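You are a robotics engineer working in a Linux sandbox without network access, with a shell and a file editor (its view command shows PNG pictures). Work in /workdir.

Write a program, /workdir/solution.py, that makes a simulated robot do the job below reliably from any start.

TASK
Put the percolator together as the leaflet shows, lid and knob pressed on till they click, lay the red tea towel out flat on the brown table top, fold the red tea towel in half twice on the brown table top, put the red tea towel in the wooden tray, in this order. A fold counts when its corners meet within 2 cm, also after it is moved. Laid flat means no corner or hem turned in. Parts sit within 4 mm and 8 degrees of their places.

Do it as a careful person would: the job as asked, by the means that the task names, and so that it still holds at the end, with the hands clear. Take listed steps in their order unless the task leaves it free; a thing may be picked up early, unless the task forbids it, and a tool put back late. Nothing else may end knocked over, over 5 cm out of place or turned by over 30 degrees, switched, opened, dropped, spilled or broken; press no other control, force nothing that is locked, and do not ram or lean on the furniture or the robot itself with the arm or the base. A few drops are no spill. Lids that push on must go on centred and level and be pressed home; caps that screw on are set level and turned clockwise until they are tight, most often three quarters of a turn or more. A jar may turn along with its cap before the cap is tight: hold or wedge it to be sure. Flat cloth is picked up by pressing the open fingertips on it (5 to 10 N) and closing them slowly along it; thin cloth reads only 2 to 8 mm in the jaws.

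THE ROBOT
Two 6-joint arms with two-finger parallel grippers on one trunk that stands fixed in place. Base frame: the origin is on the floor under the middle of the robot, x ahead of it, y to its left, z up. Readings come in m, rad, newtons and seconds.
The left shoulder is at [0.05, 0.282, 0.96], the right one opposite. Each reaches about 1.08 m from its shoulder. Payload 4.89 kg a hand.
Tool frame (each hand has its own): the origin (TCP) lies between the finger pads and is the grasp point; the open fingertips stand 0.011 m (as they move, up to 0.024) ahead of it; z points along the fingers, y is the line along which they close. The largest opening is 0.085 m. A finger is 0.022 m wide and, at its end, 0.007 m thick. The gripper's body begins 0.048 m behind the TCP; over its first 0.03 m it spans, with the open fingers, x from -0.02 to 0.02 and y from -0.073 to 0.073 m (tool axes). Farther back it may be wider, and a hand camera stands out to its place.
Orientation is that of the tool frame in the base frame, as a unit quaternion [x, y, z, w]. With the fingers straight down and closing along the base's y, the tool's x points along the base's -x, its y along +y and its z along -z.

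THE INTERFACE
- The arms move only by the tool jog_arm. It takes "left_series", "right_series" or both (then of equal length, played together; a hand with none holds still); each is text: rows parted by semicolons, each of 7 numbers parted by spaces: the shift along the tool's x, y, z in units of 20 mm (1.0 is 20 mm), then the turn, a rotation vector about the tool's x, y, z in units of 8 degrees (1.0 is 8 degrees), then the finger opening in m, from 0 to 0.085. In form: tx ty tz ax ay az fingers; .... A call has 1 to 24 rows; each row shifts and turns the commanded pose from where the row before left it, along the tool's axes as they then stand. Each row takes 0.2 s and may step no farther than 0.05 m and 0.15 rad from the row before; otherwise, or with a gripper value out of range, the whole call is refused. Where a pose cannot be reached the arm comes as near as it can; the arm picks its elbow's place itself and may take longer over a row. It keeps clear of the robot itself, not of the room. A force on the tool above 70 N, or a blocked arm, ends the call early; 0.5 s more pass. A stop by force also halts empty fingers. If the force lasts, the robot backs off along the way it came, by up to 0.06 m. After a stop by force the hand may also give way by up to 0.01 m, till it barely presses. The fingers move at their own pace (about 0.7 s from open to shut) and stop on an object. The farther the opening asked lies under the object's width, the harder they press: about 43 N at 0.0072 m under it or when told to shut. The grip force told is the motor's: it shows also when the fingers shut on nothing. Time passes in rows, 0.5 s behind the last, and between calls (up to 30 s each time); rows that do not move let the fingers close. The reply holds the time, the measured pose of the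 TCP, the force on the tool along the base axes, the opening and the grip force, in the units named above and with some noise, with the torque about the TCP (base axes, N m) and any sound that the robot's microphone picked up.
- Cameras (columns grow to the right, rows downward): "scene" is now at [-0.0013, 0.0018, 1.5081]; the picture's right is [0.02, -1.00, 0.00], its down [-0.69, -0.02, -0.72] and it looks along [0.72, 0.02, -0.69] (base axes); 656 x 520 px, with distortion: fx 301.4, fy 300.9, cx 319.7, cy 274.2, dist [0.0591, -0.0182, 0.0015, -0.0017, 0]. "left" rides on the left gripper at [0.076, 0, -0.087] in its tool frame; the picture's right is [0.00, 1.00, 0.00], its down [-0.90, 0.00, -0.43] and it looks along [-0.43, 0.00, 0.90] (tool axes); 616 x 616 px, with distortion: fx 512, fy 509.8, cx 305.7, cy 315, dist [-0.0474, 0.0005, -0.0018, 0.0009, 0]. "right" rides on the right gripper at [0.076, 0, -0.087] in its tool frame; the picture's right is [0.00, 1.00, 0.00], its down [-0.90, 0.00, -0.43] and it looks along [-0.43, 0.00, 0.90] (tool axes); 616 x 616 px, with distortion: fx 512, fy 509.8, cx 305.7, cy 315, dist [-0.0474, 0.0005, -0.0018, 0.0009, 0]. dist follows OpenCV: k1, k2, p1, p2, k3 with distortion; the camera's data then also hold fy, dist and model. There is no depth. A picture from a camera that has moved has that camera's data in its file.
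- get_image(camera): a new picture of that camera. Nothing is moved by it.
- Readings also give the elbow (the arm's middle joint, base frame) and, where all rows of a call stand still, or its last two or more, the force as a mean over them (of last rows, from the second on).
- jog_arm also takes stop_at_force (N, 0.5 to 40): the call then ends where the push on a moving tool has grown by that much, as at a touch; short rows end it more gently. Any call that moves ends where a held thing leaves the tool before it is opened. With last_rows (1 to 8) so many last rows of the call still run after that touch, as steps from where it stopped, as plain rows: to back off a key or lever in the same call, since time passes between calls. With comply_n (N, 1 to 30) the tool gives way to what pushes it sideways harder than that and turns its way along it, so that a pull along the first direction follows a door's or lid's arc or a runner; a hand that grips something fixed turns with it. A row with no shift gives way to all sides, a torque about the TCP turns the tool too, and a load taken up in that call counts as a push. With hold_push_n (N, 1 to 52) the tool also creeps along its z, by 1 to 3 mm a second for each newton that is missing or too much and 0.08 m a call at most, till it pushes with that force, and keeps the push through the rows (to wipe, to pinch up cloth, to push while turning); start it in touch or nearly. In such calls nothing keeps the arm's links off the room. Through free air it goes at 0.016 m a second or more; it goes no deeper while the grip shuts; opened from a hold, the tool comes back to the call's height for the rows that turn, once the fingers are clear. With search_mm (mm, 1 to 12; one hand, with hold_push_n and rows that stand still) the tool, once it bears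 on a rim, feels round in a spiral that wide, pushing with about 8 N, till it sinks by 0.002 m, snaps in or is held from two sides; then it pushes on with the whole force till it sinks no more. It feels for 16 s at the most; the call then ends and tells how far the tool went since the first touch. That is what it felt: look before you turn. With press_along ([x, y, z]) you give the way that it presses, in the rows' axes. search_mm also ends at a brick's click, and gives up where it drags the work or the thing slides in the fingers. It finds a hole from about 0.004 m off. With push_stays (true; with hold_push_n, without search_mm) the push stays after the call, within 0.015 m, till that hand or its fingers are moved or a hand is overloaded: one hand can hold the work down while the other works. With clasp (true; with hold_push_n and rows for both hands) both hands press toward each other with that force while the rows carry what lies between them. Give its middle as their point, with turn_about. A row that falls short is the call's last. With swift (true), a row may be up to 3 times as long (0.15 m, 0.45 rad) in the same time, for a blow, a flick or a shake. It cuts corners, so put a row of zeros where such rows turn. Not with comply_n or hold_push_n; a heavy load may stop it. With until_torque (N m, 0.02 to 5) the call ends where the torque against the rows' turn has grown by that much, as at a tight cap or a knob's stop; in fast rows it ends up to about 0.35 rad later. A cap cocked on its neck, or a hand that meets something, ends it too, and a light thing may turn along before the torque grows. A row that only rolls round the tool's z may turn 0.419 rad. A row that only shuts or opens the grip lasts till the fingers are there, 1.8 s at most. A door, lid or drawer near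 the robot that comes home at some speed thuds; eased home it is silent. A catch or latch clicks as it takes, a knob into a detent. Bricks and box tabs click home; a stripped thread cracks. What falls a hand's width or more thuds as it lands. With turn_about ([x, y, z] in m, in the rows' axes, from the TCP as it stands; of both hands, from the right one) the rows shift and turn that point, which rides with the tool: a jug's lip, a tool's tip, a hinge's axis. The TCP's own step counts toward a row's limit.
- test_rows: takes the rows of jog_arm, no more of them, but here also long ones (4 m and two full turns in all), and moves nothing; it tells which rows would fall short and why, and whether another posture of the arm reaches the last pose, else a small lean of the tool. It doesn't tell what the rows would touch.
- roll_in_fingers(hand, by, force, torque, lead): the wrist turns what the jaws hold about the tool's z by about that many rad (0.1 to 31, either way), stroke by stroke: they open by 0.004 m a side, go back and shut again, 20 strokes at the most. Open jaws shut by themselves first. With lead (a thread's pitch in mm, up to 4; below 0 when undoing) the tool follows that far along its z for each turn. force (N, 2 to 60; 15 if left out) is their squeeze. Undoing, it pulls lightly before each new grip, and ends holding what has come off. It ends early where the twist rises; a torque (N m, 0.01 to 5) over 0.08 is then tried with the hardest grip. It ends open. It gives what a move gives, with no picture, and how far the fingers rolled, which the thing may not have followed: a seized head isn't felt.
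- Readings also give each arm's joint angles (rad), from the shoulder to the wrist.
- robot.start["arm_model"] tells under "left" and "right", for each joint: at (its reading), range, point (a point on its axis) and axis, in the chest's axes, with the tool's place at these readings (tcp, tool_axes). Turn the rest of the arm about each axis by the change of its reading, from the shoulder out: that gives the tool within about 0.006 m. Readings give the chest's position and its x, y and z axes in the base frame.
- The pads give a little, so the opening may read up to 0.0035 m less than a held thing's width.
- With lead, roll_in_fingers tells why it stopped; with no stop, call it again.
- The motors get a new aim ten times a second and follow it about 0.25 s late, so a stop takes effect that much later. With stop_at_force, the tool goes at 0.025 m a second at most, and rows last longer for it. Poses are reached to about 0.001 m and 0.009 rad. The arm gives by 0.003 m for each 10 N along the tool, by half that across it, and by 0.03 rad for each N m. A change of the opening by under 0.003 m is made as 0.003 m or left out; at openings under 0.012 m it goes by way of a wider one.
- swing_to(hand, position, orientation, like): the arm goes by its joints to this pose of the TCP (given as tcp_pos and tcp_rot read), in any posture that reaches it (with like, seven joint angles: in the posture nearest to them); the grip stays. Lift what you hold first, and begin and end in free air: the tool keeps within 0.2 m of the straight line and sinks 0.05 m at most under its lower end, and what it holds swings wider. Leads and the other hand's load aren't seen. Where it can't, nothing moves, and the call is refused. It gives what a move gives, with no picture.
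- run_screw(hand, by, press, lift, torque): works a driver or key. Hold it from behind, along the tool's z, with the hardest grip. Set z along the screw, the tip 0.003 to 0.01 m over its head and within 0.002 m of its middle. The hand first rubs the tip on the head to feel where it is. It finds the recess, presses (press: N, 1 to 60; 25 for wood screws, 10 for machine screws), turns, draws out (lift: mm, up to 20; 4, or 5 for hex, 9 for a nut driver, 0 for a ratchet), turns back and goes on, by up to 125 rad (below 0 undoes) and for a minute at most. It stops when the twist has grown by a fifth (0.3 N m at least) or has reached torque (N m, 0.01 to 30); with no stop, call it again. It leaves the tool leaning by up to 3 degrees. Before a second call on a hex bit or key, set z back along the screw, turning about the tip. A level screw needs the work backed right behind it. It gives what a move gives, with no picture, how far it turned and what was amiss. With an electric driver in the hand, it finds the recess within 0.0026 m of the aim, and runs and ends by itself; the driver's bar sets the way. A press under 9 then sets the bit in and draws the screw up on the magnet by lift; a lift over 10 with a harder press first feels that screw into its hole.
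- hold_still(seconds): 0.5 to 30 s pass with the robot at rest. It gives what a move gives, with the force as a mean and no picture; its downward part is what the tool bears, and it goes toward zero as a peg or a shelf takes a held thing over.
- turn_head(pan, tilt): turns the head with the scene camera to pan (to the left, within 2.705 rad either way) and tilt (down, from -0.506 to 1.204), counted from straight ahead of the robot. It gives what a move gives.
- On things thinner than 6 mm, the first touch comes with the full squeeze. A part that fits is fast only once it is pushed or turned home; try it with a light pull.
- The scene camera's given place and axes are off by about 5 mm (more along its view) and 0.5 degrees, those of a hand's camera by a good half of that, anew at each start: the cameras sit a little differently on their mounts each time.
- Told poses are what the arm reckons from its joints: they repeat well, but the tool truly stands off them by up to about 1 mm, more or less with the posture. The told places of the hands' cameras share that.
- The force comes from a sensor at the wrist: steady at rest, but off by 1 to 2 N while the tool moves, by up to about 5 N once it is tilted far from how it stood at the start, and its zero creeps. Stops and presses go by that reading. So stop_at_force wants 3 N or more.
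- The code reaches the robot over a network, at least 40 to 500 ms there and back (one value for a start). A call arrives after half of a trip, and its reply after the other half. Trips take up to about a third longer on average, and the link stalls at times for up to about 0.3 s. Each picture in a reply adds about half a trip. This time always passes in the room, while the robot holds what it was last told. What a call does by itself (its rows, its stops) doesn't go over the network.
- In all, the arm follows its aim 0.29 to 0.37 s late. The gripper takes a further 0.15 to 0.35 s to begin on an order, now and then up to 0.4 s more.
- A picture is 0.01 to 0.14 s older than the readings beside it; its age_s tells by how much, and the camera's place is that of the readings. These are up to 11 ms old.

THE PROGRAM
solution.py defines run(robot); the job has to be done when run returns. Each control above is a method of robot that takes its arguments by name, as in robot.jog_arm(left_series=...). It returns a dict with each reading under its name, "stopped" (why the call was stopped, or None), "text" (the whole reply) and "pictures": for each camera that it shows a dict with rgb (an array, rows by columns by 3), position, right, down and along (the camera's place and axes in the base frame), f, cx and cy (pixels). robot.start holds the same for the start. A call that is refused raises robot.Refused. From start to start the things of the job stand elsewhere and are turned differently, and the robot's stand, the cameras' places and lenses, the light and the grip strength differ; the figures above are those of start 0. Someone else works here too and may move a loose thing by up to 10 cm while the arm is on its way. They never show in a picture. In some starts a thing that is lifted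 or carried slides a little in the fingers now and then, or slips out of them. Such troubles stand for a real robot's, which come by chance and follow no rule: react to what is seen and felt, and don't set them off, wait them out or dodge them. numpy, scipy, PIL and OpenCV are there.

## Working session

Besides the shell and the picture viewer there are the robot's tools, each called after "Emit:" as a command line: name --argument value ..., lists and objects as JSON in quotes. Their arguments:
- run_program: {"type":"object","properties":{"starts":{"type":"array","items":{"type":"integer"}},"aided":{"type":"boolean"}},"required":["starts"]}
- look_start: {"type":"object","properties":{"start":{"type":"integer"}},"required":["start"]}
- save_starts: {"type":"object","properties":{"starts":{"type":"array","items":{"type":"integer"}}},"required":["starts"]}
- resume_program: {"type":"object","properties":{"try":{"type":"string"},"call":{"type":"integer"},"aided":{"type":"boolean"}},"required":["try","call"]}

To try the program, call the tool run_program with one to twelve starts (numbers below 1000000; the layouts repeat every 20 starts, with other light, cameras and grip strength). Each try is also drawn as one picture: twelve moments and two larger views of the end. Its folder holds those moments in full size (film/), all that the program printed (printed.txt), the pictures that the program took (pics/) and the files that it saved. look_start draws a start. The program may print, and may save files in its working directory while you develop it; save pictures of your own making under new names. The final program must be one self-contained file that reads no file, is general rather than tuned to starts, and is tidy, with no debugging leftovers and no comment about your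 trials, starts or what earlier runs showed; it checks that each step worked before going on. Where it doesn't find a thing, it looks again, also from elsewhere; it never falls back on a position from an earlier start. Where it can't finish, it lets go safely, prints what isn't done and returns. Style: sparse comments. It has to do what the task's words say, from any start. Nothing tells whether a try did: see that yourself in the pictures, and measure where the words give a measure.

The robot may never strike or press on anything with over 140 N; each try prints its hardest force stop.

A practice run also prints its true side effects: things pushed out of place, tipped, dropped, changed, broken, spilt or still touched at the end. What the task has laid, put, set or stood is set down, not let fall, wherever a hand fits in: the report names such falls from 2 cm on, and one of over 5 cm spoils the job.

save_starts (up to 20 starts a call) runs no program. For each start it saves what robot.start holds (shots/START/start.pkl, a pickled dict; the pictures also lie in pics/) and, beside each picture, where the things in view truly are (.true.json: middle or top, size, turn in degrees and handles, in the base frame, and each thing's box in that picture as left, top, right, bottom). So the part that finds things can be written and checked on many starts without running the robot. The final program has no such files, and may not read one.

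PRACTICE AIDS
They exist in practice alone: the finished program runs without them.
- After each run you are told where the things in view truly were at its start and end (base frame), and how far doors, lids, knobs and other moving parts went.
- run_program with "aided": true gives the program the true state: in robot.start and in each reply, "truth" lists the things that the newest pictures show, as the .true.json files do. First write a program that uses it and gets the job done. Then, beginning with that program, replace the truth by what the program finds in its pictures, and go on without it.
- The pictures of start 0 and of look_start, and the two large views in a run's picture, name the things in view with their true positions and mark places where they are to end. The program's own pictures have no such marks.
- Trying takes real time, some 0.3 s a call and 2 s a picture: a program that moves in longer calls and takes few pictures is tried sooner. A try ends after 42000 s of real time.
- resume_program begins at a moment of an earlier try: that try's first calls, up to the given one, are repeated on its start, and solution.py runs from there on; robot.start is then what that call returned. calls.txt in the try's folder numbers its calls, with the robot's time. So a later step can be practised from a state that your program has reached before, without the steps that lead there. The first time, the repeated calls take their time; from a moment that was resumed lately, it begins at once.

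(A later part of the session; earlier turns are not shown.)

View /workdir/v/a.png

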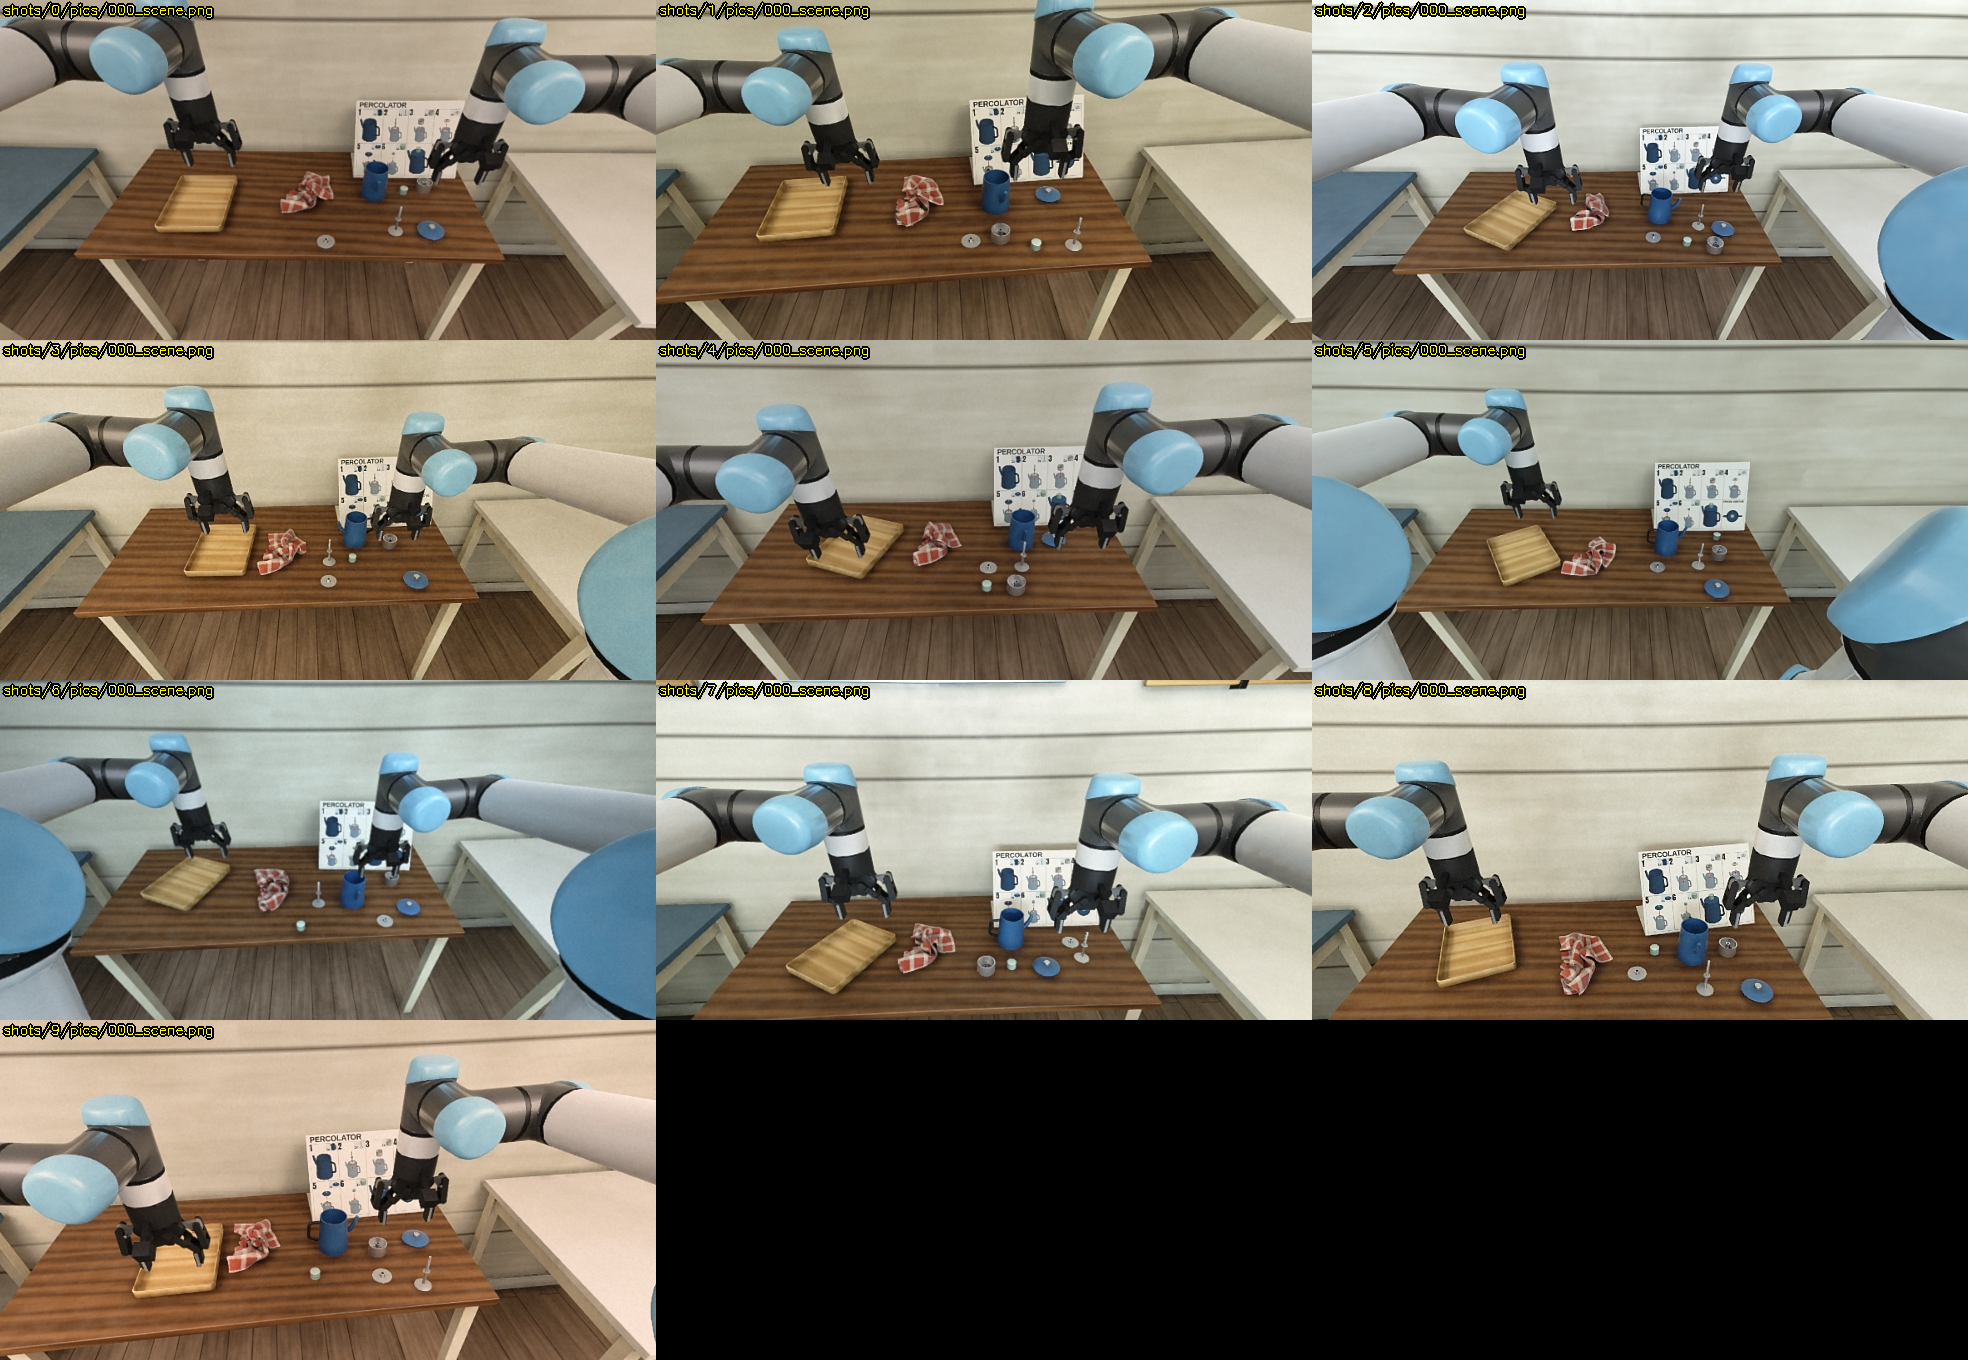

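View /workdir/v/b.png

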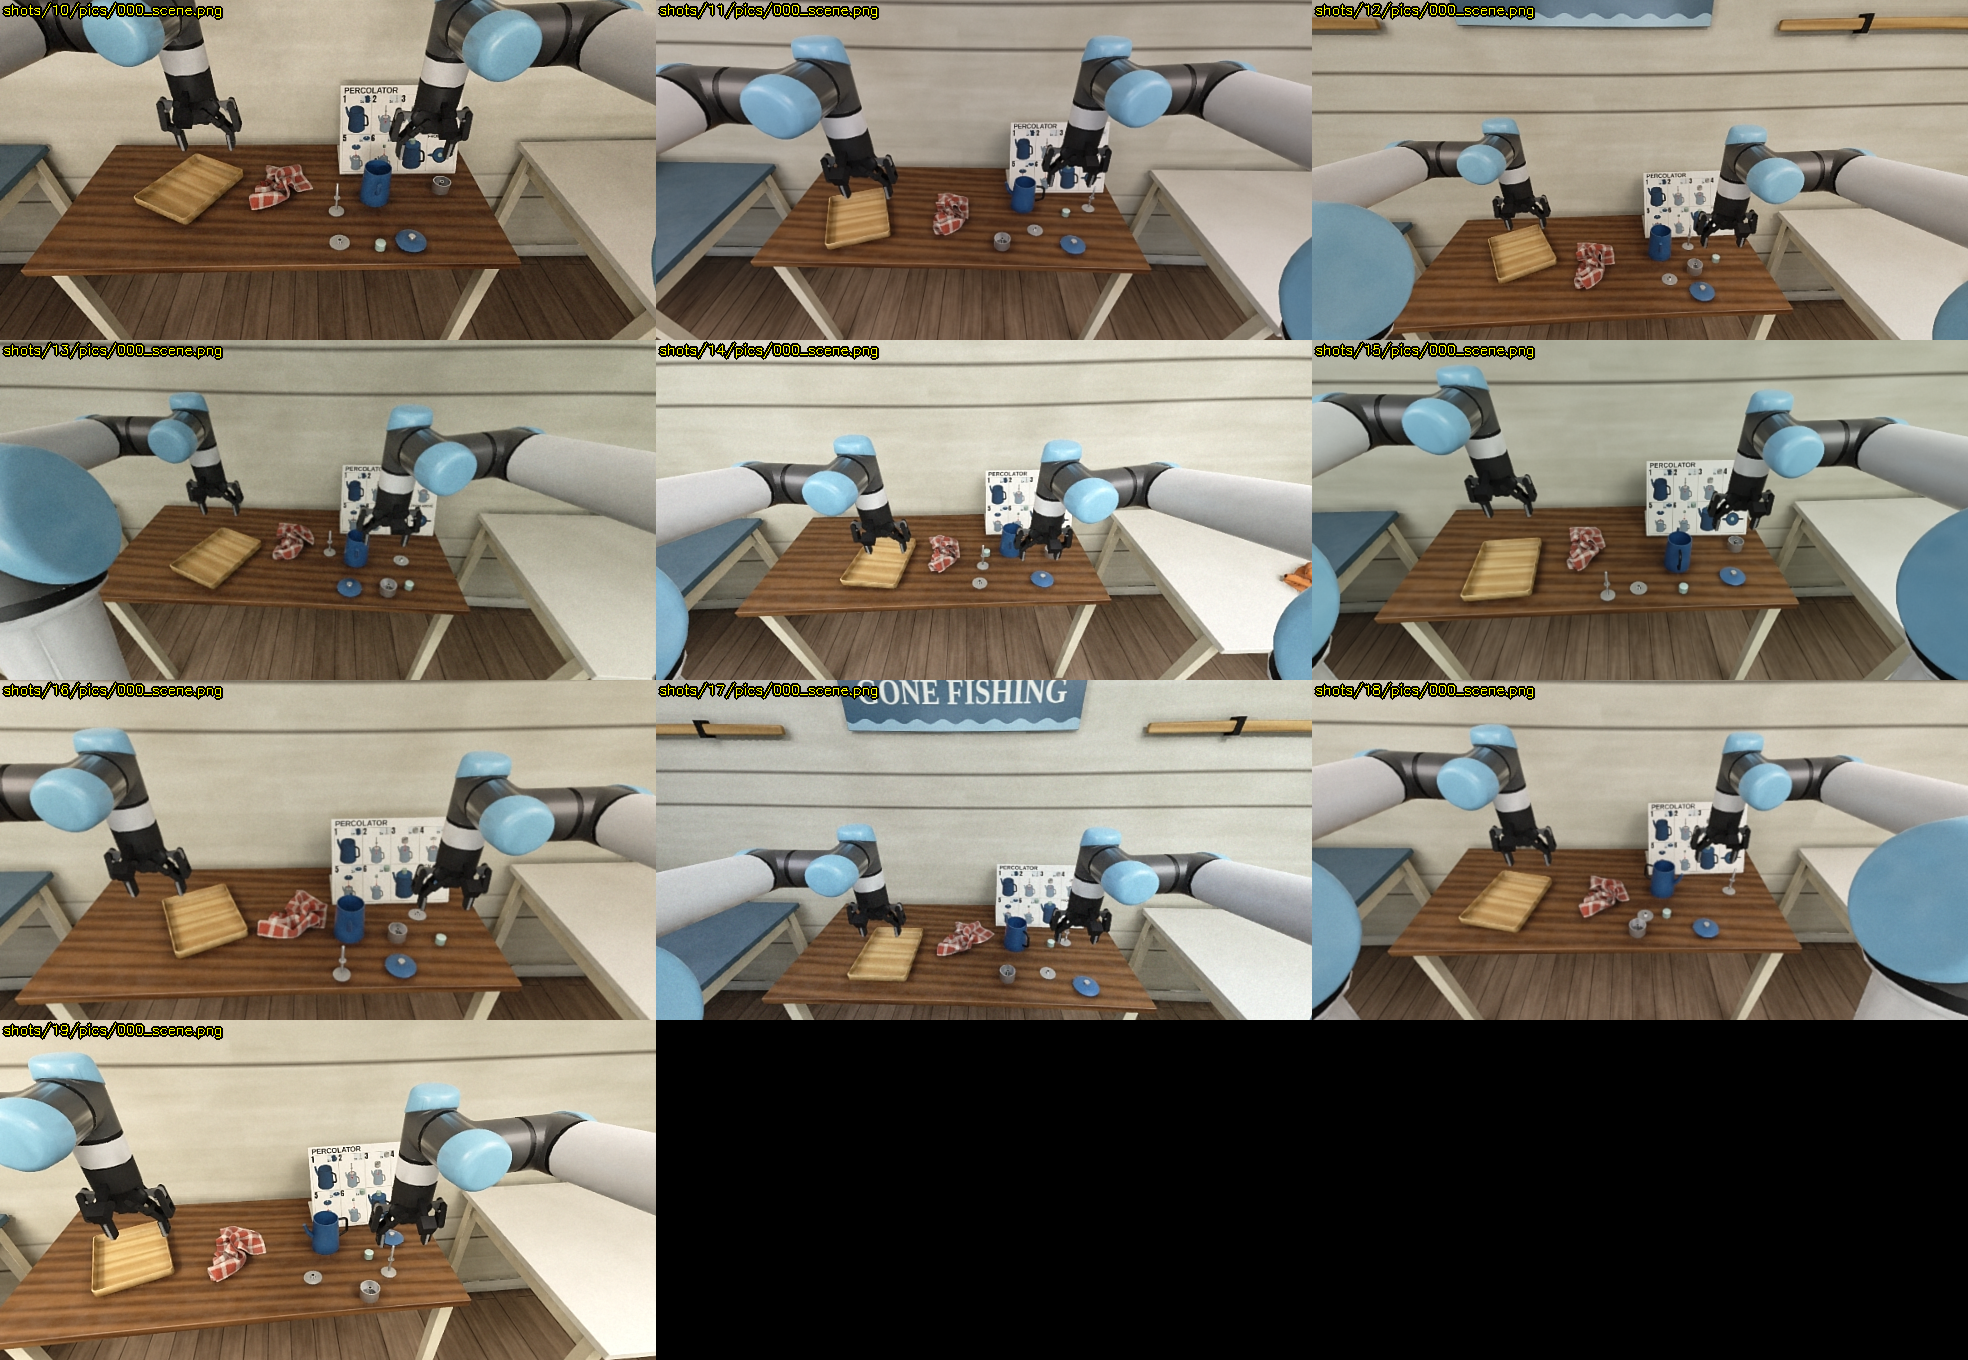

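```bash
cd /workdir; python3 -c "
import json,pickle,numpy as np
T={}
for i in range(20):
    t={}
    for c in ['scene','left','right']:
        for th in json.load(open(f'shots/{i}/pics/000_{c}.true.json'))['things']:
            t.setdefault(th['name'],th)
    T[i]=t
names=sorted({n for t in T.values() for n in t})
for n in names:
    print(n)
    for i in range(20):
        th=T[i].get(n)
        if th: print('  ',i,*[v for k,v in th.items() if k not in('name','box','corners','tilt')])
"

```

```text
brown table top
   0 [0.91, 0.1, 0.74] [1.34, 0.6] -90.0
   1 [0.91, 0.1, 0.74] [1.34, 0.6] -90.0
   4 [0.91, 0.1, 0.74] [1.34, 0.6] -90.0
   6 [0.91, 0.1, 0.74] [1.34, 0.6] -90.0
   7 [0.91, 0.1, 0.74] [1.34, 0.6] -90.0
   8 [0.91, 0.1, 0.74] [1.34, 0.6] -90.0
   9 [0.91, 0.1, 0.74] [1.34, 0.6] -90.0
   10 [0.91, 0.1, 0.74] [1.34, 0.6] -90.0
   12 [0.91, 0.1, 0.74] [1.34, 0.6] -90.0
   13 [0.91, 0.2, 0.74] [1.34, 0.6] -90.0
   14 [0.91, 0.15, 0.74] [1.34, 0.6] -90.0
   15 [0.91, 0.1, 0.74] [1.34, 0.6] -90.0
   16 [0.91, 0.1, 0.74] [1.34, 0.6] -90.0
   17 [0.91, 0.1, 0.74] [1.34, 0.6] -90.0
   18 [0.91, 0.1, 0.74] [1.34, 0.6] -90.0
   19 [0.91, 0.15, 0.74] [1.34, 0.6] -90.0
grounds basket
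   0 [0.946, -0.402, 0.759] [0.058, 0.057, 0.038] -149.0 [0.74, 0.778]
   1 [0.731, -0.15, 0.759] [0.058, 0.057, 0.038] -109.0 [0.74, 0.778]
   2 [0.666, -0.345, 0.759] [0.058, 0.057, 0.038] -71.0 [0.74, 0.778]
   3 [0.894, -0.329, 0.759] [0.058, 0.057, 0.038] -173.0 [0.74, 0.778]
   4 [0.681, -0.153, 0.759] [0.058, 0.057, 0.038] -124.0 [0.74, 0.778]
   5 [0.84, -0.382, 0.759] [0.058, 0.057, 0.038] 159.0 [0.74, 0.778]
   6 [0.897, -0.382, 0.759] [0.058, 0.057, 0.038] 63.0 [0.74, 0.778]
   7 [0.752, -0.066, 0.759] [0.058, 0.057, 0.038] 169.0 [0.74, 0.778]
   8 [0.877, -0.37, 0.759] [0.058, 0.057, 0.038] -123.0 [0.74, 0.778]
   9 [0.832, -0.284, 0.759] [0.058, 0.057, 0.038] -178.0 [0.74, 0.778]
   10 [0.921, -0.438, 0.759] [0.058, 0.057, 0.038] 163.0 [0.74, 0.778]
   11 [0.693, -0.081, 0.759] [0.058, 0.057, 0.038] 110.0 [0.74, 0.778]
   12 [0.794, -0.286, 0.759] [0.058, 0.057, 0.038] 161.0 [0.74, 0.778]
   13 [0.672, -0.21, 0.759] [0.058, 0.057, 0.038] -80.0 [0.74, 0.778]
   14 [0.863, -0.368, 0.759] [0.058, 0.057, 0.038] 123.0 [0.74, 0.778]
   15 [0.888, -0.45, 0.759] [0.058, 0.057, 0.038] -70.0 [0.74, 0.778]
   16 [0.794, -0.273, 0.759] [0.058, 0.057, 0.038] 162.0 [0.74, 0.778]
   17 [0.71, -0.087, 0.759] [0.058, 0.057, 0.038] -144.0 [0.74, 0.778]
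   18 [0.674, -0.03, 0.759] [0.058, 0.057, 0.038] -79.0 [0.74, 0.778]
   19 [0.647, -0.228, 0.759] [0.058, 0.057, 0.038] 76.0 [0.74, 0.778]
lid knob
   0 [0.924, -0.32, 0.753] [0.03, 0.03, 0.026] 26.0 [0.74, 0.766]
   1 [0.683, -0.253, 0.753] [0.03, 0.03, 0.026] 30.0 [0.74, 0.766]
   2 [0.695, -0.249, 0.753] [0.03, 0.03, 0.026] 179.0 [0.74, 0.766]
   3 [0.809, -0.163, 0.753] [0.03, 0.03, 0.026] -136.0 [0.74, 0.766]
   4 [0.689, -0.059, 0.753] [0.03, 0.03, 0.026] 56.0 [0.74, 0.766]
   5 [0.963, -0.406, 0.753] [0.03, 0.03, 0.026] -41.0 [0.74, 0.766]
   6 [0.655, 0.018, 0.753] [0.03, 0.03, 0.026] -44.0 [0.74, 0.766]
   7 [0.764, -0.153, 0.753] [0.03, 0.03, 0.026] 72.0 [0.74, 0.766]
   8 [0.887, -0.125, 0.753] [0.03, 0.03, 0.026] -153.0 [0.74, 0.766]
   9 [0.746, -0.072, 0.753] [0.03, 0.03, 0.026] 176.0 [0.74, 0.766]
   10 [0.66, -0.195, 0.753] [0.03, 0.03, 0.026] -176.0 [0.74, 0.766]
   11 [0.869, -0.349, 0.753] [0.03, 0.03, 0.026] -65.0 [0.74, 0.766]
   12 [0.848, -0.389, 0.753] [0.03, 0.03, 0.026] 48.0 [0.74, 0.766]
   13 [0.695, -0.29, 0.753] [0.03, 0.03, 0.026] -128.0 [0.74, 0.766]
   14 [0.875, -0.08, 0.753] [0.03, 0.03, 0.026] -176.0 [0.74, 0.766]
   15 [0.671, -0.207, 0.753] [0.03, 0.03, 0.026] -172.0 [0.74, 0.766]
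   16 [0.769, -0.405, 0.753] [0.03, 0.03, 0.026] 76.0 [0.74, 0.766]
   17 [0.899, -0.291, 0.753] [0.03, 0.03, 0.026] -2.0 [0.74, 0.766]
   18 [0.753, -0.142, 0.753] [0.03, 0.03, 0.026] 94.0 [0.74, 0.766]
   19 [0.816, -0.265, 0.753] [0.03, 0.03, 0.026] 61.0 [0.74, 0.766]
percolator lid
   0 [0.713, -0.374, 0.754] [0.089, 0.089, 0.029] 22.0 [0.74, 0.769]
   1 [0.926, -0.351, 0.754] [0.089, 0.089, 0.029] 108.0 [0.74, 0.769]
   2 [0.767, -0.409, 0.754] [0.089, 0.089, 0.029] 93.0 [0.74, 0.769]
   3 [0.686, -0.38, 0.754] [0.089, 0.089, 0.029] -41.0 [0.74, 0.769]
   4 [0.924, -0.329, 0.754] [0.089, 0.089, 0.029] -103.0 [0.74, 0.769]
   5 [0.657, -0.331, 0.754] [0.089, 0.089, 0.029] -34.0 [0.74, 0.769]
   6 [0.733, -0.409, 0.754] [0.089, 0.089, 0.029] -102.0 [0.74, 0.769]
   7 [0.752, -0.27, 0.754] [0.089, 0.089, 0.029] 13.0 [0.74, 0.769]
   8 [0.699, -0.406, 0.754] [0.089, 0.089, 0.029] 78.0 [0.74, 0.769]
   9 [0.872, -0.426, 0.754] [0.089, 0.089, 0.029] -130.0 [0.74, 0.769]
   10 [0.679, -0.288, 0.754] [0.089, 0.089, 0.029] -84.0 [0.74, 0.769]
   11 [0.697, -0.339, 0.754] [0.089, 0.089, 0.029] 51.0 [0.74, 0.769]
   12 [0.683, -0.287, 0.754] [0.089, 0.089, 0.029] -166.0 [0.74, 0.769]
   13 [0.677, -0.072, 0.754] [0.089, 0.089, 0.029] 78.0 [0.74, 0.769]
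   14 [0.709, -0.294, 0.754] [0.089, 0.089, 0.029] -127.0 [0.74, 0.769]
   15 [0.725, -0.394, 0.754] [0.089, 0.089, 0.029] 33.0 [0.74, 0.769]
   16 [0.67, -0.258, 0.754] [0.089, 0.089, 0.029] -27.0 [0.74, 0.769]
   17 [0.677, -0.37, 0.754] [0.089, 0.089, 0.029] 42.0 [0.74, 0.769]
   18 [0.685, -0.275, 0.754] [0.089, 0.089, 0.029] -60.0 [0.74, 0.769]
   19 [0.903, -0.369, 0.754] [0.089, 0.089, 0.029] 58.0 [0.74, 0.769]
percolator pot
   0 [0.918, -0.2, 0.802] [0.17, 0.1, 0.125] 0.0 [0.74, 0.865]
   1 [0.89, -0.154, 0.802] [0.17, 0.1, 0.125] 15.0 [0.74, 0.865]
   2 [0.853, -0.156, 0.802] [0.17, 0.1, 0.125] 73.0 [0.74, 0.865]
   3 [0.928, -0.189, 0.802] [0.17, 0.1, 0.125] -78.0 [0.74, 0.865]
   4 [0.918, -0.2, 0.802] [0.17, 0.1, 0.125] 0.0 [0.74, 0.865]
   5 [0.889, -0.167, 0.802] [0.17, 0.1, 0.125] 92.0 [0.74, 0.865]
   6 [0.79, -0.192, 0.802] [0.17, 0.1, 0.125] 5.0 [0.74, 0.865]
   7 [0.893, -0.164, 0.802] [0.17, 0.1, 0.125] 98.0 [0.74, 0.865]
   8 [0.866, -0.246, 0.802] [0.17, 0.1, 0.125] -1.0 [0.74, 0.865]
   9 [0.875, -0.143, 0.802] [0.17, 0.1, 0.125] 93.0 [0.74, 0.865]
   10 [0.887, -0.207, 0.802] [0.17, 0.1, 0.125] -3.0 [0.74, 0.865]
   11 [0.921, -0.179, 0.802] [0.17, 0.1, 0.125] -97.0 [0.74, 0.865]
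   12 [0.906, -0.162, 0.802] [0.17, 0.1, 0.125] -8.0 [0.74, 0.865]
   13 [0.844, -0.103, 0.802] [0.17, 0.1, 0.125] -6.0 [0.74, 0.865]
   14 [0.901, -0.19, 0.802] [0.17, 0.1, 0.125] -12.0 [0.74, 0.865]
   15 [0.802, -0.204, 0.802] [0.17, 0.1, 0.125] 174.0 [0.74, 0.865]
   16 [0.821, -0.121, 0.802] [0.17, 0.1, 0.125] -7.0 [0.74, 0.865]
   17 [0.894, -0.135, 0.802] [0.17, 0.1, 0.125] -147.0 [0.74, 0.865]
   18 [0.899, -0.135, 0.802] [0.17, 0.1, 0.125] 59.0 [0.74, 0.865]
   19 [0.89, -0.126, 0.802] [0.17, 0.1, 0.125] -76.0 [0.74, 0.865]
pump stem
   0 [0.712, -0.254, 0.798] [0.05, 0.05, 0.116] -54.0 [0.74, 0.856]
   1 [0.679, -0.368, 0.798] [0.05, 0.05, 0.116] 80.0 [0.74, 0.856]
   2 [0.789, -0.314, 0.798] [0.05, 0.05, 0.116] -2.0 [0.74, 0.856]
   3 [0.8, -0.069, 0.798] [0.05, 0.05, 0.116] -72.0 [0.74, 0.856]
   4 [0.782, -0.187, 0.798] [0.05, 0.05, 0.116] 70.0 [0.74, 0.856]
   5 [0.784, -0.289, 0.798] [0.05, 0.05, 0.116] 32.0 [0.74, 0.856]
   6 [0.778, -0.055, 0.798] [0.05, 0.05, 0.116] -148.0 [0.74, 0.856]
   7 [0.794, -0.404, 0.798] [0.05, 0.05, 0.116] -3.0 [0.74, 0.856]
   8 [0.714, -0.256, 0.798] [0.05, 0.05, 0.116] -77.0 [0.74, 0.856]
   9 [0.672, -0.382, 0.798] [0.05, 0.05, 0.116] 155.0 [0.74, 0.856]
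   10 [0.816, -0.076, 0.798] [0.05, 0.05, 0.116] 41.0 [0.74, 0.856]
   11 [0.909, -0.452, 0.798] [0.05, 0.05, 0.116] 116.0 [0.74, 0.856]
   12 [0.942, -0.294, 0.798] [0.05, 0.05, 0.116] 150.0 [0.74, 0.856]
   13 [0.876, 0.006, 0.798] [0.05, 0.05, 0.116] 115.0 [0.74, 0.856]
   14 [0.8, -0.059, 0.798] [0.05, 0.05, 0.116] 68.0 [0.74, 0.856]
   15 [0.657, 0.053, 0.798] [0.05, 0.05, 0.116] -151.0 [0.74, 0.856]
   16 [0.646, -0.084, 0.798] [0.05, 0.05, 0.116] -56.0 [0.74, 0.856]
   17 [0.918, -0.358, 0.798] [0.05, 0.05, 0.116] 56.0 [0.74, 0.856]
   18 [0.892, -0.412, 0.798] [0.05, 0.05, 0.116] -172.0 [0.74, 0.856]
   19 [0.736, -0.314, 0.798] [0.05, 0.05, 0.116] -31.0 [0.74, 0.856]
red tea towel
   0 [0.885, 0.067, 0.759] 0.803 [[0.805, 0.096, 0.741], [0.902, 0.114, 0.743], [1.059, 0.069, 0.741], [0.885, -0.024, 0.741]] 0.28
   1 [0.915, 0.123, 0.758] 0.801 [[0.814, 0.126, 0.741], [0.916, 0.17, 0.741], [1.091, 0.172, 0.741], [0.908, 0.026, 0.741]] 0.29
   2 [0.868, 0.134, 0.762] 0.808 [[0.782, 0.153, 0.741], [0.883, 0.175, 0.741], [1.019, 0.17, 0.742], [0.856, 0.062, 0.741]] 0.21
   3 [0.848, 0.129, 0.758] 0.801 [[0.765, 0.14, 0.741], [0.853, 0.179, 0.741], [0.994, 0.188, 0.741], [0.893, 0.044, 0.741]] 0.29
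   4 [0.903, 0.127, 0.761] 0.808 [[0.816, 0.131, 0.741], [0.91, 0.17, 0.743], [1.046, 0.158, 0.741], [0.904, 0.023, 0.742]] 0.24
   5 [0.813, 0.149, 0.758] 0.81 [[0.742, 0.189, 0.741], [0.839, 0.172, 0.741], [0.982, 0.119, 0.741], [0.779, 0.081, 0.741]] 0.25
   6 [0.869, 0.138, 0.758] 0.797 [[0.775, 0.124, 0.745], [0.861, 0.192, 0.749], [1.008, 0.216, 0.741], [0.884, 0.088, 0.748]] 0.27
   7 [0.856, 0.155, 0.757] 0.8 [[0.768, 0.169, 0.741], [0.867, 0.187, 0.742], [1.019, 0.205, 0.741], [0.848, 0.041, 0.741]] 0.29
   8 [0.833, 0.127, 0.758] 0.805 [[0.733, 0.104, 0.741], [0.827, 0.166, 0.742], [0.99, 0.211, 0.741], [0.86, 0.016, 0.741]] 0.31
   9 [0.894, 0.124, 0.76] 0.806 [[0.819, 0.128, 0.741], [0.908, 0.166, 0.742], [1.039, 0.19, 0.741], [0.897, 0.03, 0.741]] 0.25
   10 [0.923, 0.129, 0.759] 0.803 [[0.844, 0.139, 0.741], [0.94, 0.171, 0.741], [1.074, 0.174, 0.741], [0.934, -0.001, 0.741]] 0.27
   11 [0.848, 0.126, 0.759] 0.804 [[0.757, 0.124, 0.742], [0.832, 0.183, 0.741], [0.994, 0.192, 0.741], [0.831, 0.051, 0.742]] 0.27
   12 [0.842, 0.127, 0.758] 0.795 [[0.746, 0.125, 0.744], [0.837, 0.179, 0.747], [0.995, 0.202, 0.741], [0.849, 0.03, 0.742]] 0.3
   13 [0.938, 0.18, 0.758] 0.796 [[0.842, 0.189, 0.741], [0.946, 0.221, 0.741], [1.087, 0.255, 0.741], [0.928, 0.081, 0.741]] 0.31
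   14 [0.877, 0.115, 0.761] 0.808 [[0.785, 0.114, 0.741], [0.883, 0.157, 0.745], [1.016, 0.194, 0.741], [0.861, 0.042, 0.741]] 0.25
   15 [0.901, 0.158, 0.759] 0.798 [[0.801, 0.152, 0.741], [0.894, 0.202, 0.741], [1.053, 0.233, 0.741], [0.909, 0.085, 0.741]] 0.28
   16 [0.88, 0.064, 0.756] 0.792 [[0.806, 0.121, 0.741], [0.907, 0.094, 0.743], [1.058, 0.054, 0.741], [0.842, -0.041, 0.741]] 0.31
   17 [0.909, 0.109, 0.757] 0.799 [[0.831, 0.133, 0.741], [0.924, 0.156, 0.741], [1.052, 0.149, 0.741], [0.969, -0.046, 0.741]] 0.3
   18 [0.848, 0.111, 0.759] 0.8 [[0.775, 0.118, 0.741], [0.865, 0.155, 0.744], [0.99, 0.15, 0.741], [0.84, -0.001, 0.741]] 0.27
   19 [0.872, 0.203, 0.757] 0.799 [[0.776, 0.202, 0.741], [0.86, 0.259, 0.743], [1.03, 0.262, 0.741], [0.875, 0.087, 0.741]] 0.31
spreader disc
   0 [0.659, -0.014, 0.747] [0.06, 0.057, 0.014] -9.0 [0.74, 0.754]
   1 [0.725, -0.057, 0.747] [0.06, 0.057, 0.014] 97.0 [0.74, 0.754]
   2 [0.729, -0.121, 0.747] [0.06, 0.057, 0.014] 3.0 [0.74, 0.754]
   3 [0.698, -0.061, 0.747] [0.06, 0.057, 0.014] -41.0 [0.74, 0.754]
   4 [0.783, -0.071, 0.747] [0.06, 0.057, 0.014] 100.0 [0.74, 0.754]
   5 [0.778, -0.124, 0.747] [0.06, 0.057, 0.014] -76.0 [0.74, 0.754]
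   6 [0.669, -0.301, 0.747] [0.06, 0.057, 0.014] -172.0 [0.74, 0.754]
   7 [0.877, -0.39, 0.747] [0.06, 0.057, 0.014] 159.0 [0.74, 0.754]
   8 [0.79, -0.059, 0.747] [0.06, 0.057, 0.014] 1.0 [0.74, 0.754]
   9 [0.722, -0.273, 0.747] [0.06, 0.057, 0.014] -79.0 [0.74, 0.754]
   10 [0.681, -0.078, 0.747] [0.06, 0.057, 0.014] -161.0 [0.74, 0.754]
   11 [0.773, -0.213, 0.747] [0.06, 0.057, 0.014] 10.0 [0.74, 0.754]
   12 [0.751, -0.18, 0.747] [0.06, 0.057, 0.014] -73.0 [0.74, 0.754]
   13 [0.84, -0.289, 0.747] [0.06, 0.057, 0.014] -16.0 [0.74, 0.754]
   14 [0.701, -0.041, 0.747] [0.06, 0.057, 0.014] -87.0 [0.74, 0.754]
   15 [0.685, -0.053, 0.747] [0.06, 0.057, 0.014] 28.0 [0.74, 0.754]
   16 [0.901, -0.367, 0.747] [0.06, 0.057, 0.014] 55.0 [0.74, 0.754]
   17 [0.736, -0.246, 0.747] [0.06, 0.057, 0.014] -51.0 [0.74, 0.754]
   18 [0.752, -0.062, 0.747] [0.06, 0.057, 0.014] 90.0 [0.74, 0.754]
   19 [0.738, -0.066, 0.747] [0.06, 0.057, 0.014] 42.0 [0.74, 0.754]
wooden tray
   5 [0.859, 0.425, 0.755] [0.22, 0.29, 0.03] -59.0 [0.74, 0.77]
   12 [0.938, 0.429, 0.755] [0.22, 0.29, 0.03] -63.0 [0.74, 0.77]
   13 [0.823, 0.461, 0.755] [0.22, 0.29, 0.03] -115.0 [0.74, 0.77]
   14 [0.841, 0.376, 0.755] [0.22, 0.29, 0.03] -98.0 [0.74, 0.77]
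   15 [0.802, 0.432, 0.755] [0.22, 0.29, 0.03] -86.0 [0.74, 0.77]
   17 [0.823, 0.402, 0.755] [0.22, 0.29, 0.03] -91.0 [0.74, 0.77]
wooden tray inside
   0 [0.839, 0.455, 0.744] [0.204, 0.274] -89.0
   1 [0.926, 0.482, 0.744] [0.204, 0.274] -87.0
   2 [0.845, 0.449, 0.744] [0.204, 0.274] -118.0
   3 [0.886, 0.357, 0.744] [0.204, 0.274] -92.0
   4 [0.914, 0.404, 0.744] [0.204, 0.274] -111.0
   5 [0.859, 0.425, 0.744] [0.204, 0.274] -59.0
   6 [0.938, 0.494, 0.744] [0.204, 0.274] -115.0
   7 [0.851, 0.428, 0.744] [0.204, 0.274] -120.0
   8 [0.937, 0.469, 0.744] [0.204, 0.274] -72.0
   9 [0.867, 0.333, 0.744] [0.204, 0.274] -89.0
   10 [0.936, 0.412, 0.744] [0.204, 0.274] -119.0
   11 [0.825, 0.487, 0.744] [0.204, 0.274] -70.0
   12 [0.938, 0.429, 0.744] [0.204, 0.274] -63.0
   13 [0.823, 0.461, 0.744] [0.204, 0.274] -115.0
   14 [0.841, 0.376, 0.744] [0.204, 0.274] -98.0
   15 [0.802, 0.432, 0.744] [0.204, 0.274] -86.0
   16 [0.894, 0.363, 0.744] [0.204, 0.274] -64.0
   17 [0.823, 0.402, 0.744] [0.204, 0.274] -91.0
   18 [0.835, 0.462, 0.744] [0.204, 0.274] -103.0
   19 [0.9, 0.527, 0.744] [0.204, 0.274] -69.0
```

```bash
cd /workdir; python3 -c "
import json,pickle,numpy as np
for i in range(20):
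    d=pickle.load(open(f'shots/{i}/start.pkl','rb'))
    p=d['pictures']
    print(i,d['chest position'],d['head pan, tilt'],d['left_tcp_pos'],d['right_tcp_pos'],p['scene']['position'],p['scene']['f'],p['left']['f'],p['right']['f'],p['left']['rgb'].shape,p['scene']['rgb'].shape, p['left']['dist'][:2])
    from scipy.spatial.transform import Rotation as R
    for h in ['left','right']:
        r=R.from_quat(d[h+'_tcp_rot']).as_matrix()
        print('     ',h,np.round(r.T@(p[h]['position']-d[h+'_tcp_pos']),3),np.round(r.T@p[h]['along'],3), d['arm_model'][h]['point'][0],end='')
    print()
"

```

```text
0 [0.0001, -0.0, 0.9601] [0.023, 0.766] [0.5593, 0.2471, 1.1256] [0.5432, -0.3018, 1.0962] [-1.3000e-03  1.8000e-03  1.5081e+00] 301.4 512.0 512.0 (616, 616, 3) (520, 656, 3) [-0.0474  0.0005]
      left [ 0.076 -0.    -0.086] [-0.43   0.002  0.903] [0.06, 0.42, 0.0]      right [ 0.077  0.    -0.087] [-0.429  0.001  0.903] [0.06, -0.42, 0.0]
1 [-0.0, -0.0001, 0.96] [-0.094, 0.728] [0.6429, 0.2211, 1.0549] [0.5316, -0.1778, 1.1267] [ 1.0000e-04 -8.2000e-03  1.5115e+00] 335.6 512.0 512.0 (616, 616, 3) (520, 656, 3) [-0.0474  0.0005]
      left [ 0.076 -0.    -0.087] [-0.429 -0.001  0.904] [0.06, 0.42, 0.0]      right [ 0.077 -0.    -0.087] [-0.428 -0.001  0.904] [0.06, -0.42, 0.0]
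2 [0.0001, -0.0001, 0.9602] [-0.028, 0.719] [0.5343, 0.1696, 1.0906] [0.5955, -0.2683, 1.0782] [ 8.0000e-04 -2.4000e-03  1.5121e+00] 266.0 512.0 512.0 (616, 616, 3) (520, 656, 3) [-0.0474  0.0005]
      left [ 0.077 -0.    -0.087] [-0.432  0.002  0.902] [0.06, 0.42, 0.0]      right [ 0.076  0.001 -0.087] [-0.431  0.002  0.902] [0.06, -0.42, 0.0]
3 [-0.0002, 0.0, 0.9601] [-0.04, 0.733] [0.5614, 0.2069, 1.0968] [0.5781, -0.2301, 1.0459] [ 2.0000e-04 -3.5000e-03  1.5111e+00] 281.4 512.0 512.0 (616, 616, 3) (520, 656, 3) [-0.0474  0.0005]
      left [ 0.076 -0.001 -0.087] [-0.431  0.002  0.902] [0.06, 0.42, 0.0]      right [ 0.077  0.001 -0.087] [-0.432 -0.001  0.902] [0.06, -0.42, 0.0]
4 [-0.0001, -0.0, 0.96] [-0.028, 0.731] [0.5317, 0.2815, 1.0466] [0.5058, -0.2412, 1.0812] [ 3.0000e-04 -2.4000e-03  1.5111e+00] 313.9 512.0 512.0 (616, 616, 3) (520, 656, 3) [-0.0474  0.0005]
      left [ 0.077  0.    -0.087] [-0.431  0.001  0.902] [0.06, 0.42, 0.0]      right [ 0.076 -0.    -0.087] [-0.432  0.001  0.902] [0.06, -0.42, 0.0]
5 [-0.0002, -0.0001, 0.96] [-0.017, 0.737] [0.6518, 0.2502, 1.0807] [0.3781, -0.6243, 1.0376] [ 7.0000e-04 -1.5000e-03  1.5101e+00] 275.2 512.0 512.0 (616, 616, 3) (520, 656, 3) [-0.0474  0.0005]
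      left [ 0.076  0.001 -0.087] [-0.43   0.     0.903] [0.06, 0.42, 0.0]      right [ 0.077 -0.001 -0.087] [-0.43   0.001  0.903] [0.06, -0.42, 0.0]
6 [-0.0, 0.0001, 0.9601] [-0.061, 0.738] [0.6805, 0.2743, 1.0589] [0.5875, -0.2101, 1.0429] [-2.0000e-04 -5.2000e-03  1.5105e+00] 267.1 512.0 512.0 (616, 616, 3) (520, 656, 3) [-0.0474  0.0005]
      left [ 0.076  0.001 -0.087] [-0.43   0.     0.903] [0.06, 0.42, 0.0]      right [ 0.077 -0.001 -0.087] [-0.43   0.001  0.903] [0.06, -0.42, 0.0]
7 [-0.0002, 0.0, 0.9599] [-0.044, 0.565] [0.5624, 0.2159, 1.128] [0.5053, -0.2428, 1.1168] [ 0.0062 -0.0041  1.526 ] 310.9 512.0 512.0 (616, 616, 3) (520, 656, 3) [-0.0474  0.0005]
      left [ 0.078 -0.    -0.086] [-0.43   0.     0.903] [0.06, 0.42, 0.0]      right [ 0.076  0.001 -0.087] [-0.429  0.001  0.903] [0.06, -0.42, 0.0]
8 [-0.0, -0.0001, 0.9599] [-0.042, 0.564] [0.5952, 0.2893, 1.1138] [0.5353, -0.2783, 1.1281] [ 0.0063 -0.0039  1.5262] 339.7 512.0 512.0 (616, 616, 3) (520, 656, 3) [-0.0474  0.0005]
      left [ 0.076 -0.    -0.087] [-0.431  0.001  0.902] [0.06, 0.42, 0.0]      right [ 0.076  0.001 -0.087] [-0.431  0.001  0.902] [0.06, -0.42, 0.0]
9 [0.0001, -0.0001, 0.9601] [-0.113, 0.691] [0.5178, 0.2139, 1.0542] [0.5691, -0.2468, 1.0794] [ 1.4000e-03 -9.9000e-03  1.5146e+00] 348.8 512.0 512.0 (616, 616, 3) (520, 656, 3) [-0.0474  0.0005]
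      left [ 0.077 -0.001 -0.087] [-0.429 -0.     0.903] [0.06, 0.42, 0.0]      right [ 0.076  0.    -0.087] [-0.429 -0.     0.903] [0.06, -0.42, 0.0]
10 [0.0001, 0.0001, 0.96] [-0.021, 0.756] [0.6105, 0.2086, 1.1255] [0.5908, -0.2269, 1.1131] [-8.000e-04 -1.800e-03  1.509e+00] 344.8 512.0 512.0 (616, 616, 3) (520, 656, 3) [-0.0474  0.0005]
      left [ 0.076  0.    -0.087] [-0.43   0.     0.903] [0.06, 0.42, 0.0]      right [ 0.077 -0.001 -0.087] [-0.431  0.001  0.902] [0.06, -0.42, 0.0]
11 [0.0, -0.0001, 0.9602] [0.019, 0.728] [0.4989, 0.2561, 1.1247] [0.5688, -0.2188, 1.1157] [5.0000e-04 1.8000e-03 1.5115e+00] 281.1 512.0 512.0 (616, 616, 3) (520, 656, 3) [-0.0474  0.0005]
      left [ 0.077  0.    -0.086] [-0.431 -0.001  0.902] [0.06, 0.42, 0.0]      right [ 0.076  0.    -0.087] [-0.431 -0.002  0.902] [0.06, -0.42, 0.0]
12 [-0.0001, -0.0, 0.96] [-0.049, 0.579] [0.6798, 0.2765, 1.0667] [0.5584, -0.2631, 1.0752] [ 0.0058 -0.0045  1.5248] 273.9 512.0 512.0 (616, 616, 3) (520, 656, 3) [-0.0474  0.0005]
      left [ 0.076  0.001 -0.086] [-0.429  0.     0.903] [0.06, 0.42, 0.0]      right [ 0.076 -0.001 -0.087] [-0.429  0.001  0.903] [0.06, -0.42, 0.0]
13 [-0.0002, -0.0001, 0.9601] [0.052, 0.723] [0.6798, 0.3314, 1.0636] [0.5446, -0.1325, 1.0765] [5.0000e-04 4.6000e-03 1.5118e+00] 270.8 512.0 512.0 (616, 616, 3) (520, 656, 3) [-0.0474  0.0005]
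      left [ 0.077  0.    -0.086] [-0.431  0.     0.902] [0.06, 0.42, 0.0]      right [ 0.076  0.    -0.087] [-0.431  0.001  0.902] [0.06, -0.42, 0.0]
14 [-0.0001, 0.0, 0.96] [-0.04, 0.719] [0.5677, 0.2306, 1.0407] [0.5247, -0.197, 1.0382] [ 8.0000e-04 -3.4000e-03  1.5122e+00] 258.5 512.0 512.0 (616, 616, 3) (520, 656, 3) [-0.0474  0.0005]
      left [ 0.076 -0.    -0.086] [-0.431 -0.     0.902] [0.06, 0.42, 0.0]      right [ 0.077  0.001 -0.087] [-0.43  -0.     0.903] [0.06, -0.42, 0.0]
15 [0.0003, 0.0001, 0.96] [-0.038, 0.733] [0.6214, 0.2707, 1.111] [0.596, -0.288, 1.0724] [ 1.000e-04 -3.400e-03  1.511e+00] 292.5 512.0 512.0 (616, 616, 3) (520, 656, 3) [-0.0474  0.0005]
      left [ 0.077 -0.    -0.087] [-0.432  0.002  0.902] [0.06, 0.42, 0.0]      right [ 0.076  0.001 -0.087] [-0.43   0.002  0.903] [0.06, -0.42, 0.0]
16 [0.0002, 0.0, 0.96] [-0.037, 0.651] [0.5828, 0.3118, 1.0981] [0.5572, -0.2798, 1.0681] [ 0.0034 -0.0033  1.5182] 342.7 512.0 512.0 (616, 616, 3) (520, 656, 3) [-0.0474  0.0005]
      left [ 0.077  0.    -0.086] [-0.43   0.     0.903] [0.06, 0.42, 0.0]      right [ 0.077 -0.001 -0.087] [-0.43  -0.     0.903] [0.06, -0.42, 0.0]
17 [-0.0001, 0.0, 0.9602] [0.038, 0.525] [0.5735, 0.2935, 1.0638] [0.5628, -0.2441, 1.0615] [0.0074 0.0036 1.5297] 259.2 512.0 512.0 (616, 616, 3) (520, 656, 3) [-0.0474  0.0005]
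      left [ 0.077 -0.001 -0.086] [-0.431  0.001  0.902] [0.06, 0.42, 0.0]      right [ 0.076  0.001 -0.087] [-0.431  0.     0.902] [0.06, -0.42, 0.0]
18 [-0.0001, 0.0001, 0.96] [-0.012, 0.724] [0.6131, 0.2549, 1.0875] [0.6524, -0.2371, 1.0692] [ 6.0000e-04 -1.0000e-03  1.5117e+00] 285.7 512.0 512.0 (616, 616, 3) (520, 656, 3) [-0.0474  0.0005]
      left [ 0.077  0.    -0.087] [-0.43   0.001  0.903] [0.06, 0.42, 0.0]      right [ 0.076 -0.    -0.087] [-0.43   0.002  0.903] [0.06, -0.42, 0.0]
19 [-0.0002, 0.0001, 0.9601] [-0.103, 0.667] [0.5398, 0.2819, 1.1171] [0.508, -0.2361, 1.0759] [ 0.0025 -0.0092  1.5167] 328.8 512.0 512.0 (616, 616, 3) (520, 656, 3) [-0.0474  0.0005]
      left [ 0.076 -0.    -0.087] [-0.43   0.     0.903] [0.06, 0.42, 0.0]      right [ 0.077 -0.    -0.087] [-0.43   0.001  0.903] [0.06, -0.42, 0.0]
```

```bash
cd /workdir; mkdir -p dev; cat > dev/base.py <<'E'
import numpy as np, cv2, time, pickle
from scipy.spatial.transform import Rotation as Rot
np.set_printoptions(precision=4, suppress=True, linewidth=160)
DOWN = np.diag([-1.0, 1.0, -1.0])
def rz(a): return Rot.from_rotvec([0,0,a]).as_matrix()
def ry(a): return Rot.from_rotvec([0,a,0]).as_matrix()
def rx(a): return Rot.from_rotvec([a,0,0]).as_matrix()
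def tool(yaw=0., lean=0., roll=0.):
    return rz(np.radians(yaw)) @ ry(-np.radians(lean)) @ rz(np.radians(roll)) @ DOWN
class Bot:
    def __init__(s, robot):
        s.robot=robot; s.r=robot.start
        s.cmd={h:s.pose(h) for h in('left','right')}
        s.w={h:min(0.085,s.r[h+'_width']) for h in('left','right')}
    def pose(s,h):
        return np.array(s.r[h+'_tcp_pos'],float), Rot.from_quat(s.r[h+'_tcp_rot']).as_matrix()
    def rows(s,h,poses):
        p0,R0=s.cmd[h]; out=[]
        for p,R,w in poses:
            d=R0.T@(p-p0)/0.02; a=Rot.from_matrix(R0.T@R).as_rotvec()/np.radians(8)
            out.append(' '.join('%.5f'%v for v in (*d,*a,w))); p0,R0=p,R
        return '; '.join(out)
    def line(s,h,p,R=None,w=None,step=0.045,astep=0.14,n=None):
        p0,R0=s.cmd[h]; p=np.array(p0 if p is None else p,float); R=R0 if R is None else R
        w=s.w[h] if w is None else w
        rv=Rot.from_matrix(R0.T@R).as_rotvec()
        n=n or max(1,int(np.ceil(max(np.linalg.norm(p-p0)/step,np.linalg.norm(rv)/astep))))
        return [(p0+(p-p0)*k/n,R0@Rot.from_rotvec(rv*k/n).as_matrix(),w) for k in range(1,n+1)]
    def play(s,paths,**kw):
        n=max(len(v) for v in paths.values())
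        paths={h:v+[v[-1]]*(n-len(v)) for h,v in paths.items()}
        for i in range(0,n,24):
            a={h+'_series':s.rows(h,v[i:i+24]) for h,v in paths.items()}
            s.r=s.robot.jog_arm(**a,**kw)
            for h,v in paths.items():
                p,R,w=v[min(n,i+24)-1]; s.cmd[h]=(p,R); s.w[h]=w
            if s.r['stopped'] or kw.get('hold_push_n'):
                for h in paths: s.cmd[h]=s.pose(h)
                if s.r['stopped']: break
        return s.r
    def go(s,h,p=None,R=None,w=None,step=0.045,n=None,**kw):
        r=s.play({h:s.line(h,p,R,w,step,n=n)},**kw)
        return r
    def show(s,h,tag=''):
        p,R=s.pose(h); c,C=s.cmd[h]
        print(tag,h,'t',s.r['time'],'p',p,'err',(p-c)*1000,'aerr',np.degrees(Rot.from_matrix(C.T@R).as_rotvec()).round(2),'F',s.r[h+'_contact_force'],'w',s.r[h+'_width'],s.r[h+'_gripper_force'],'stop',s.r['stopped'], s.extra())
    def extra(s):
        return [l for l in s.r['text'].split('\n') if not l.startswith(('left_','right_','time','chest','head'))]
    def pic(s,c):
        r=s.robot.get_image(camera=c); s.last=r
        return r['pictures'][c]
E
cat > dev/e1.py <<'E'
def run(robot):
    b=Bot(robot)
    b.play({'right':b.line('right',[0.80,-0.33,1.0],tool(0,45)),'left':b.line('left',[0.80,0.10,1.0],tool(0,0))})
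    print(b.r['text'], b.r.keys(), b.r['pictures'].keys())
    b.show('right');b.show('left')
    b.pic('right'); print(b.last['text'], b.last.keys())
    b.pic('left')
    b.go('right',[0.93,-0.25,0.98],tool(0,50)); b.show('right'); b.pic('right')
    b.go('right',[0.93,-0.38,0.98],tool(0,50)); b.show('right'); b.pic('right')
    b.go('right',[0.70,-0.30,0.95],tool(0,0)); b.show('right'); b.pic('right')
    b.go('right',[0.82,-0.33,0.93],tool(0,10)); b.show('right'); b.pic('right')
    b.go('right',[0.60,-0.33,0.93],tool(0,30)); b.show('right'); 
    b.go('right',[0.56,-0.31,0.79],tool(0,55)); b.show('right'); b.pic('right')
    b.go('left',[0.80,0.08,0.90],tool(0,0)); b.show('left'); b.pic('left')
    b.go('left',[0.66,0.0,0.84],tool(0,0)); b.show('left'); b.pic('left')
    r=robot.test_rows(left_series='-20 0 0 0 0 0 0.08');print(r['text'],r.keys())
E
cat > mk.sh <<'E'
#!/bin/bash
cat "$@" > /workdir/solution.py
E
chmod +x mk.sh; ./mk.sh dev/base.py dev/e1.py
```

```text
(no output)
```

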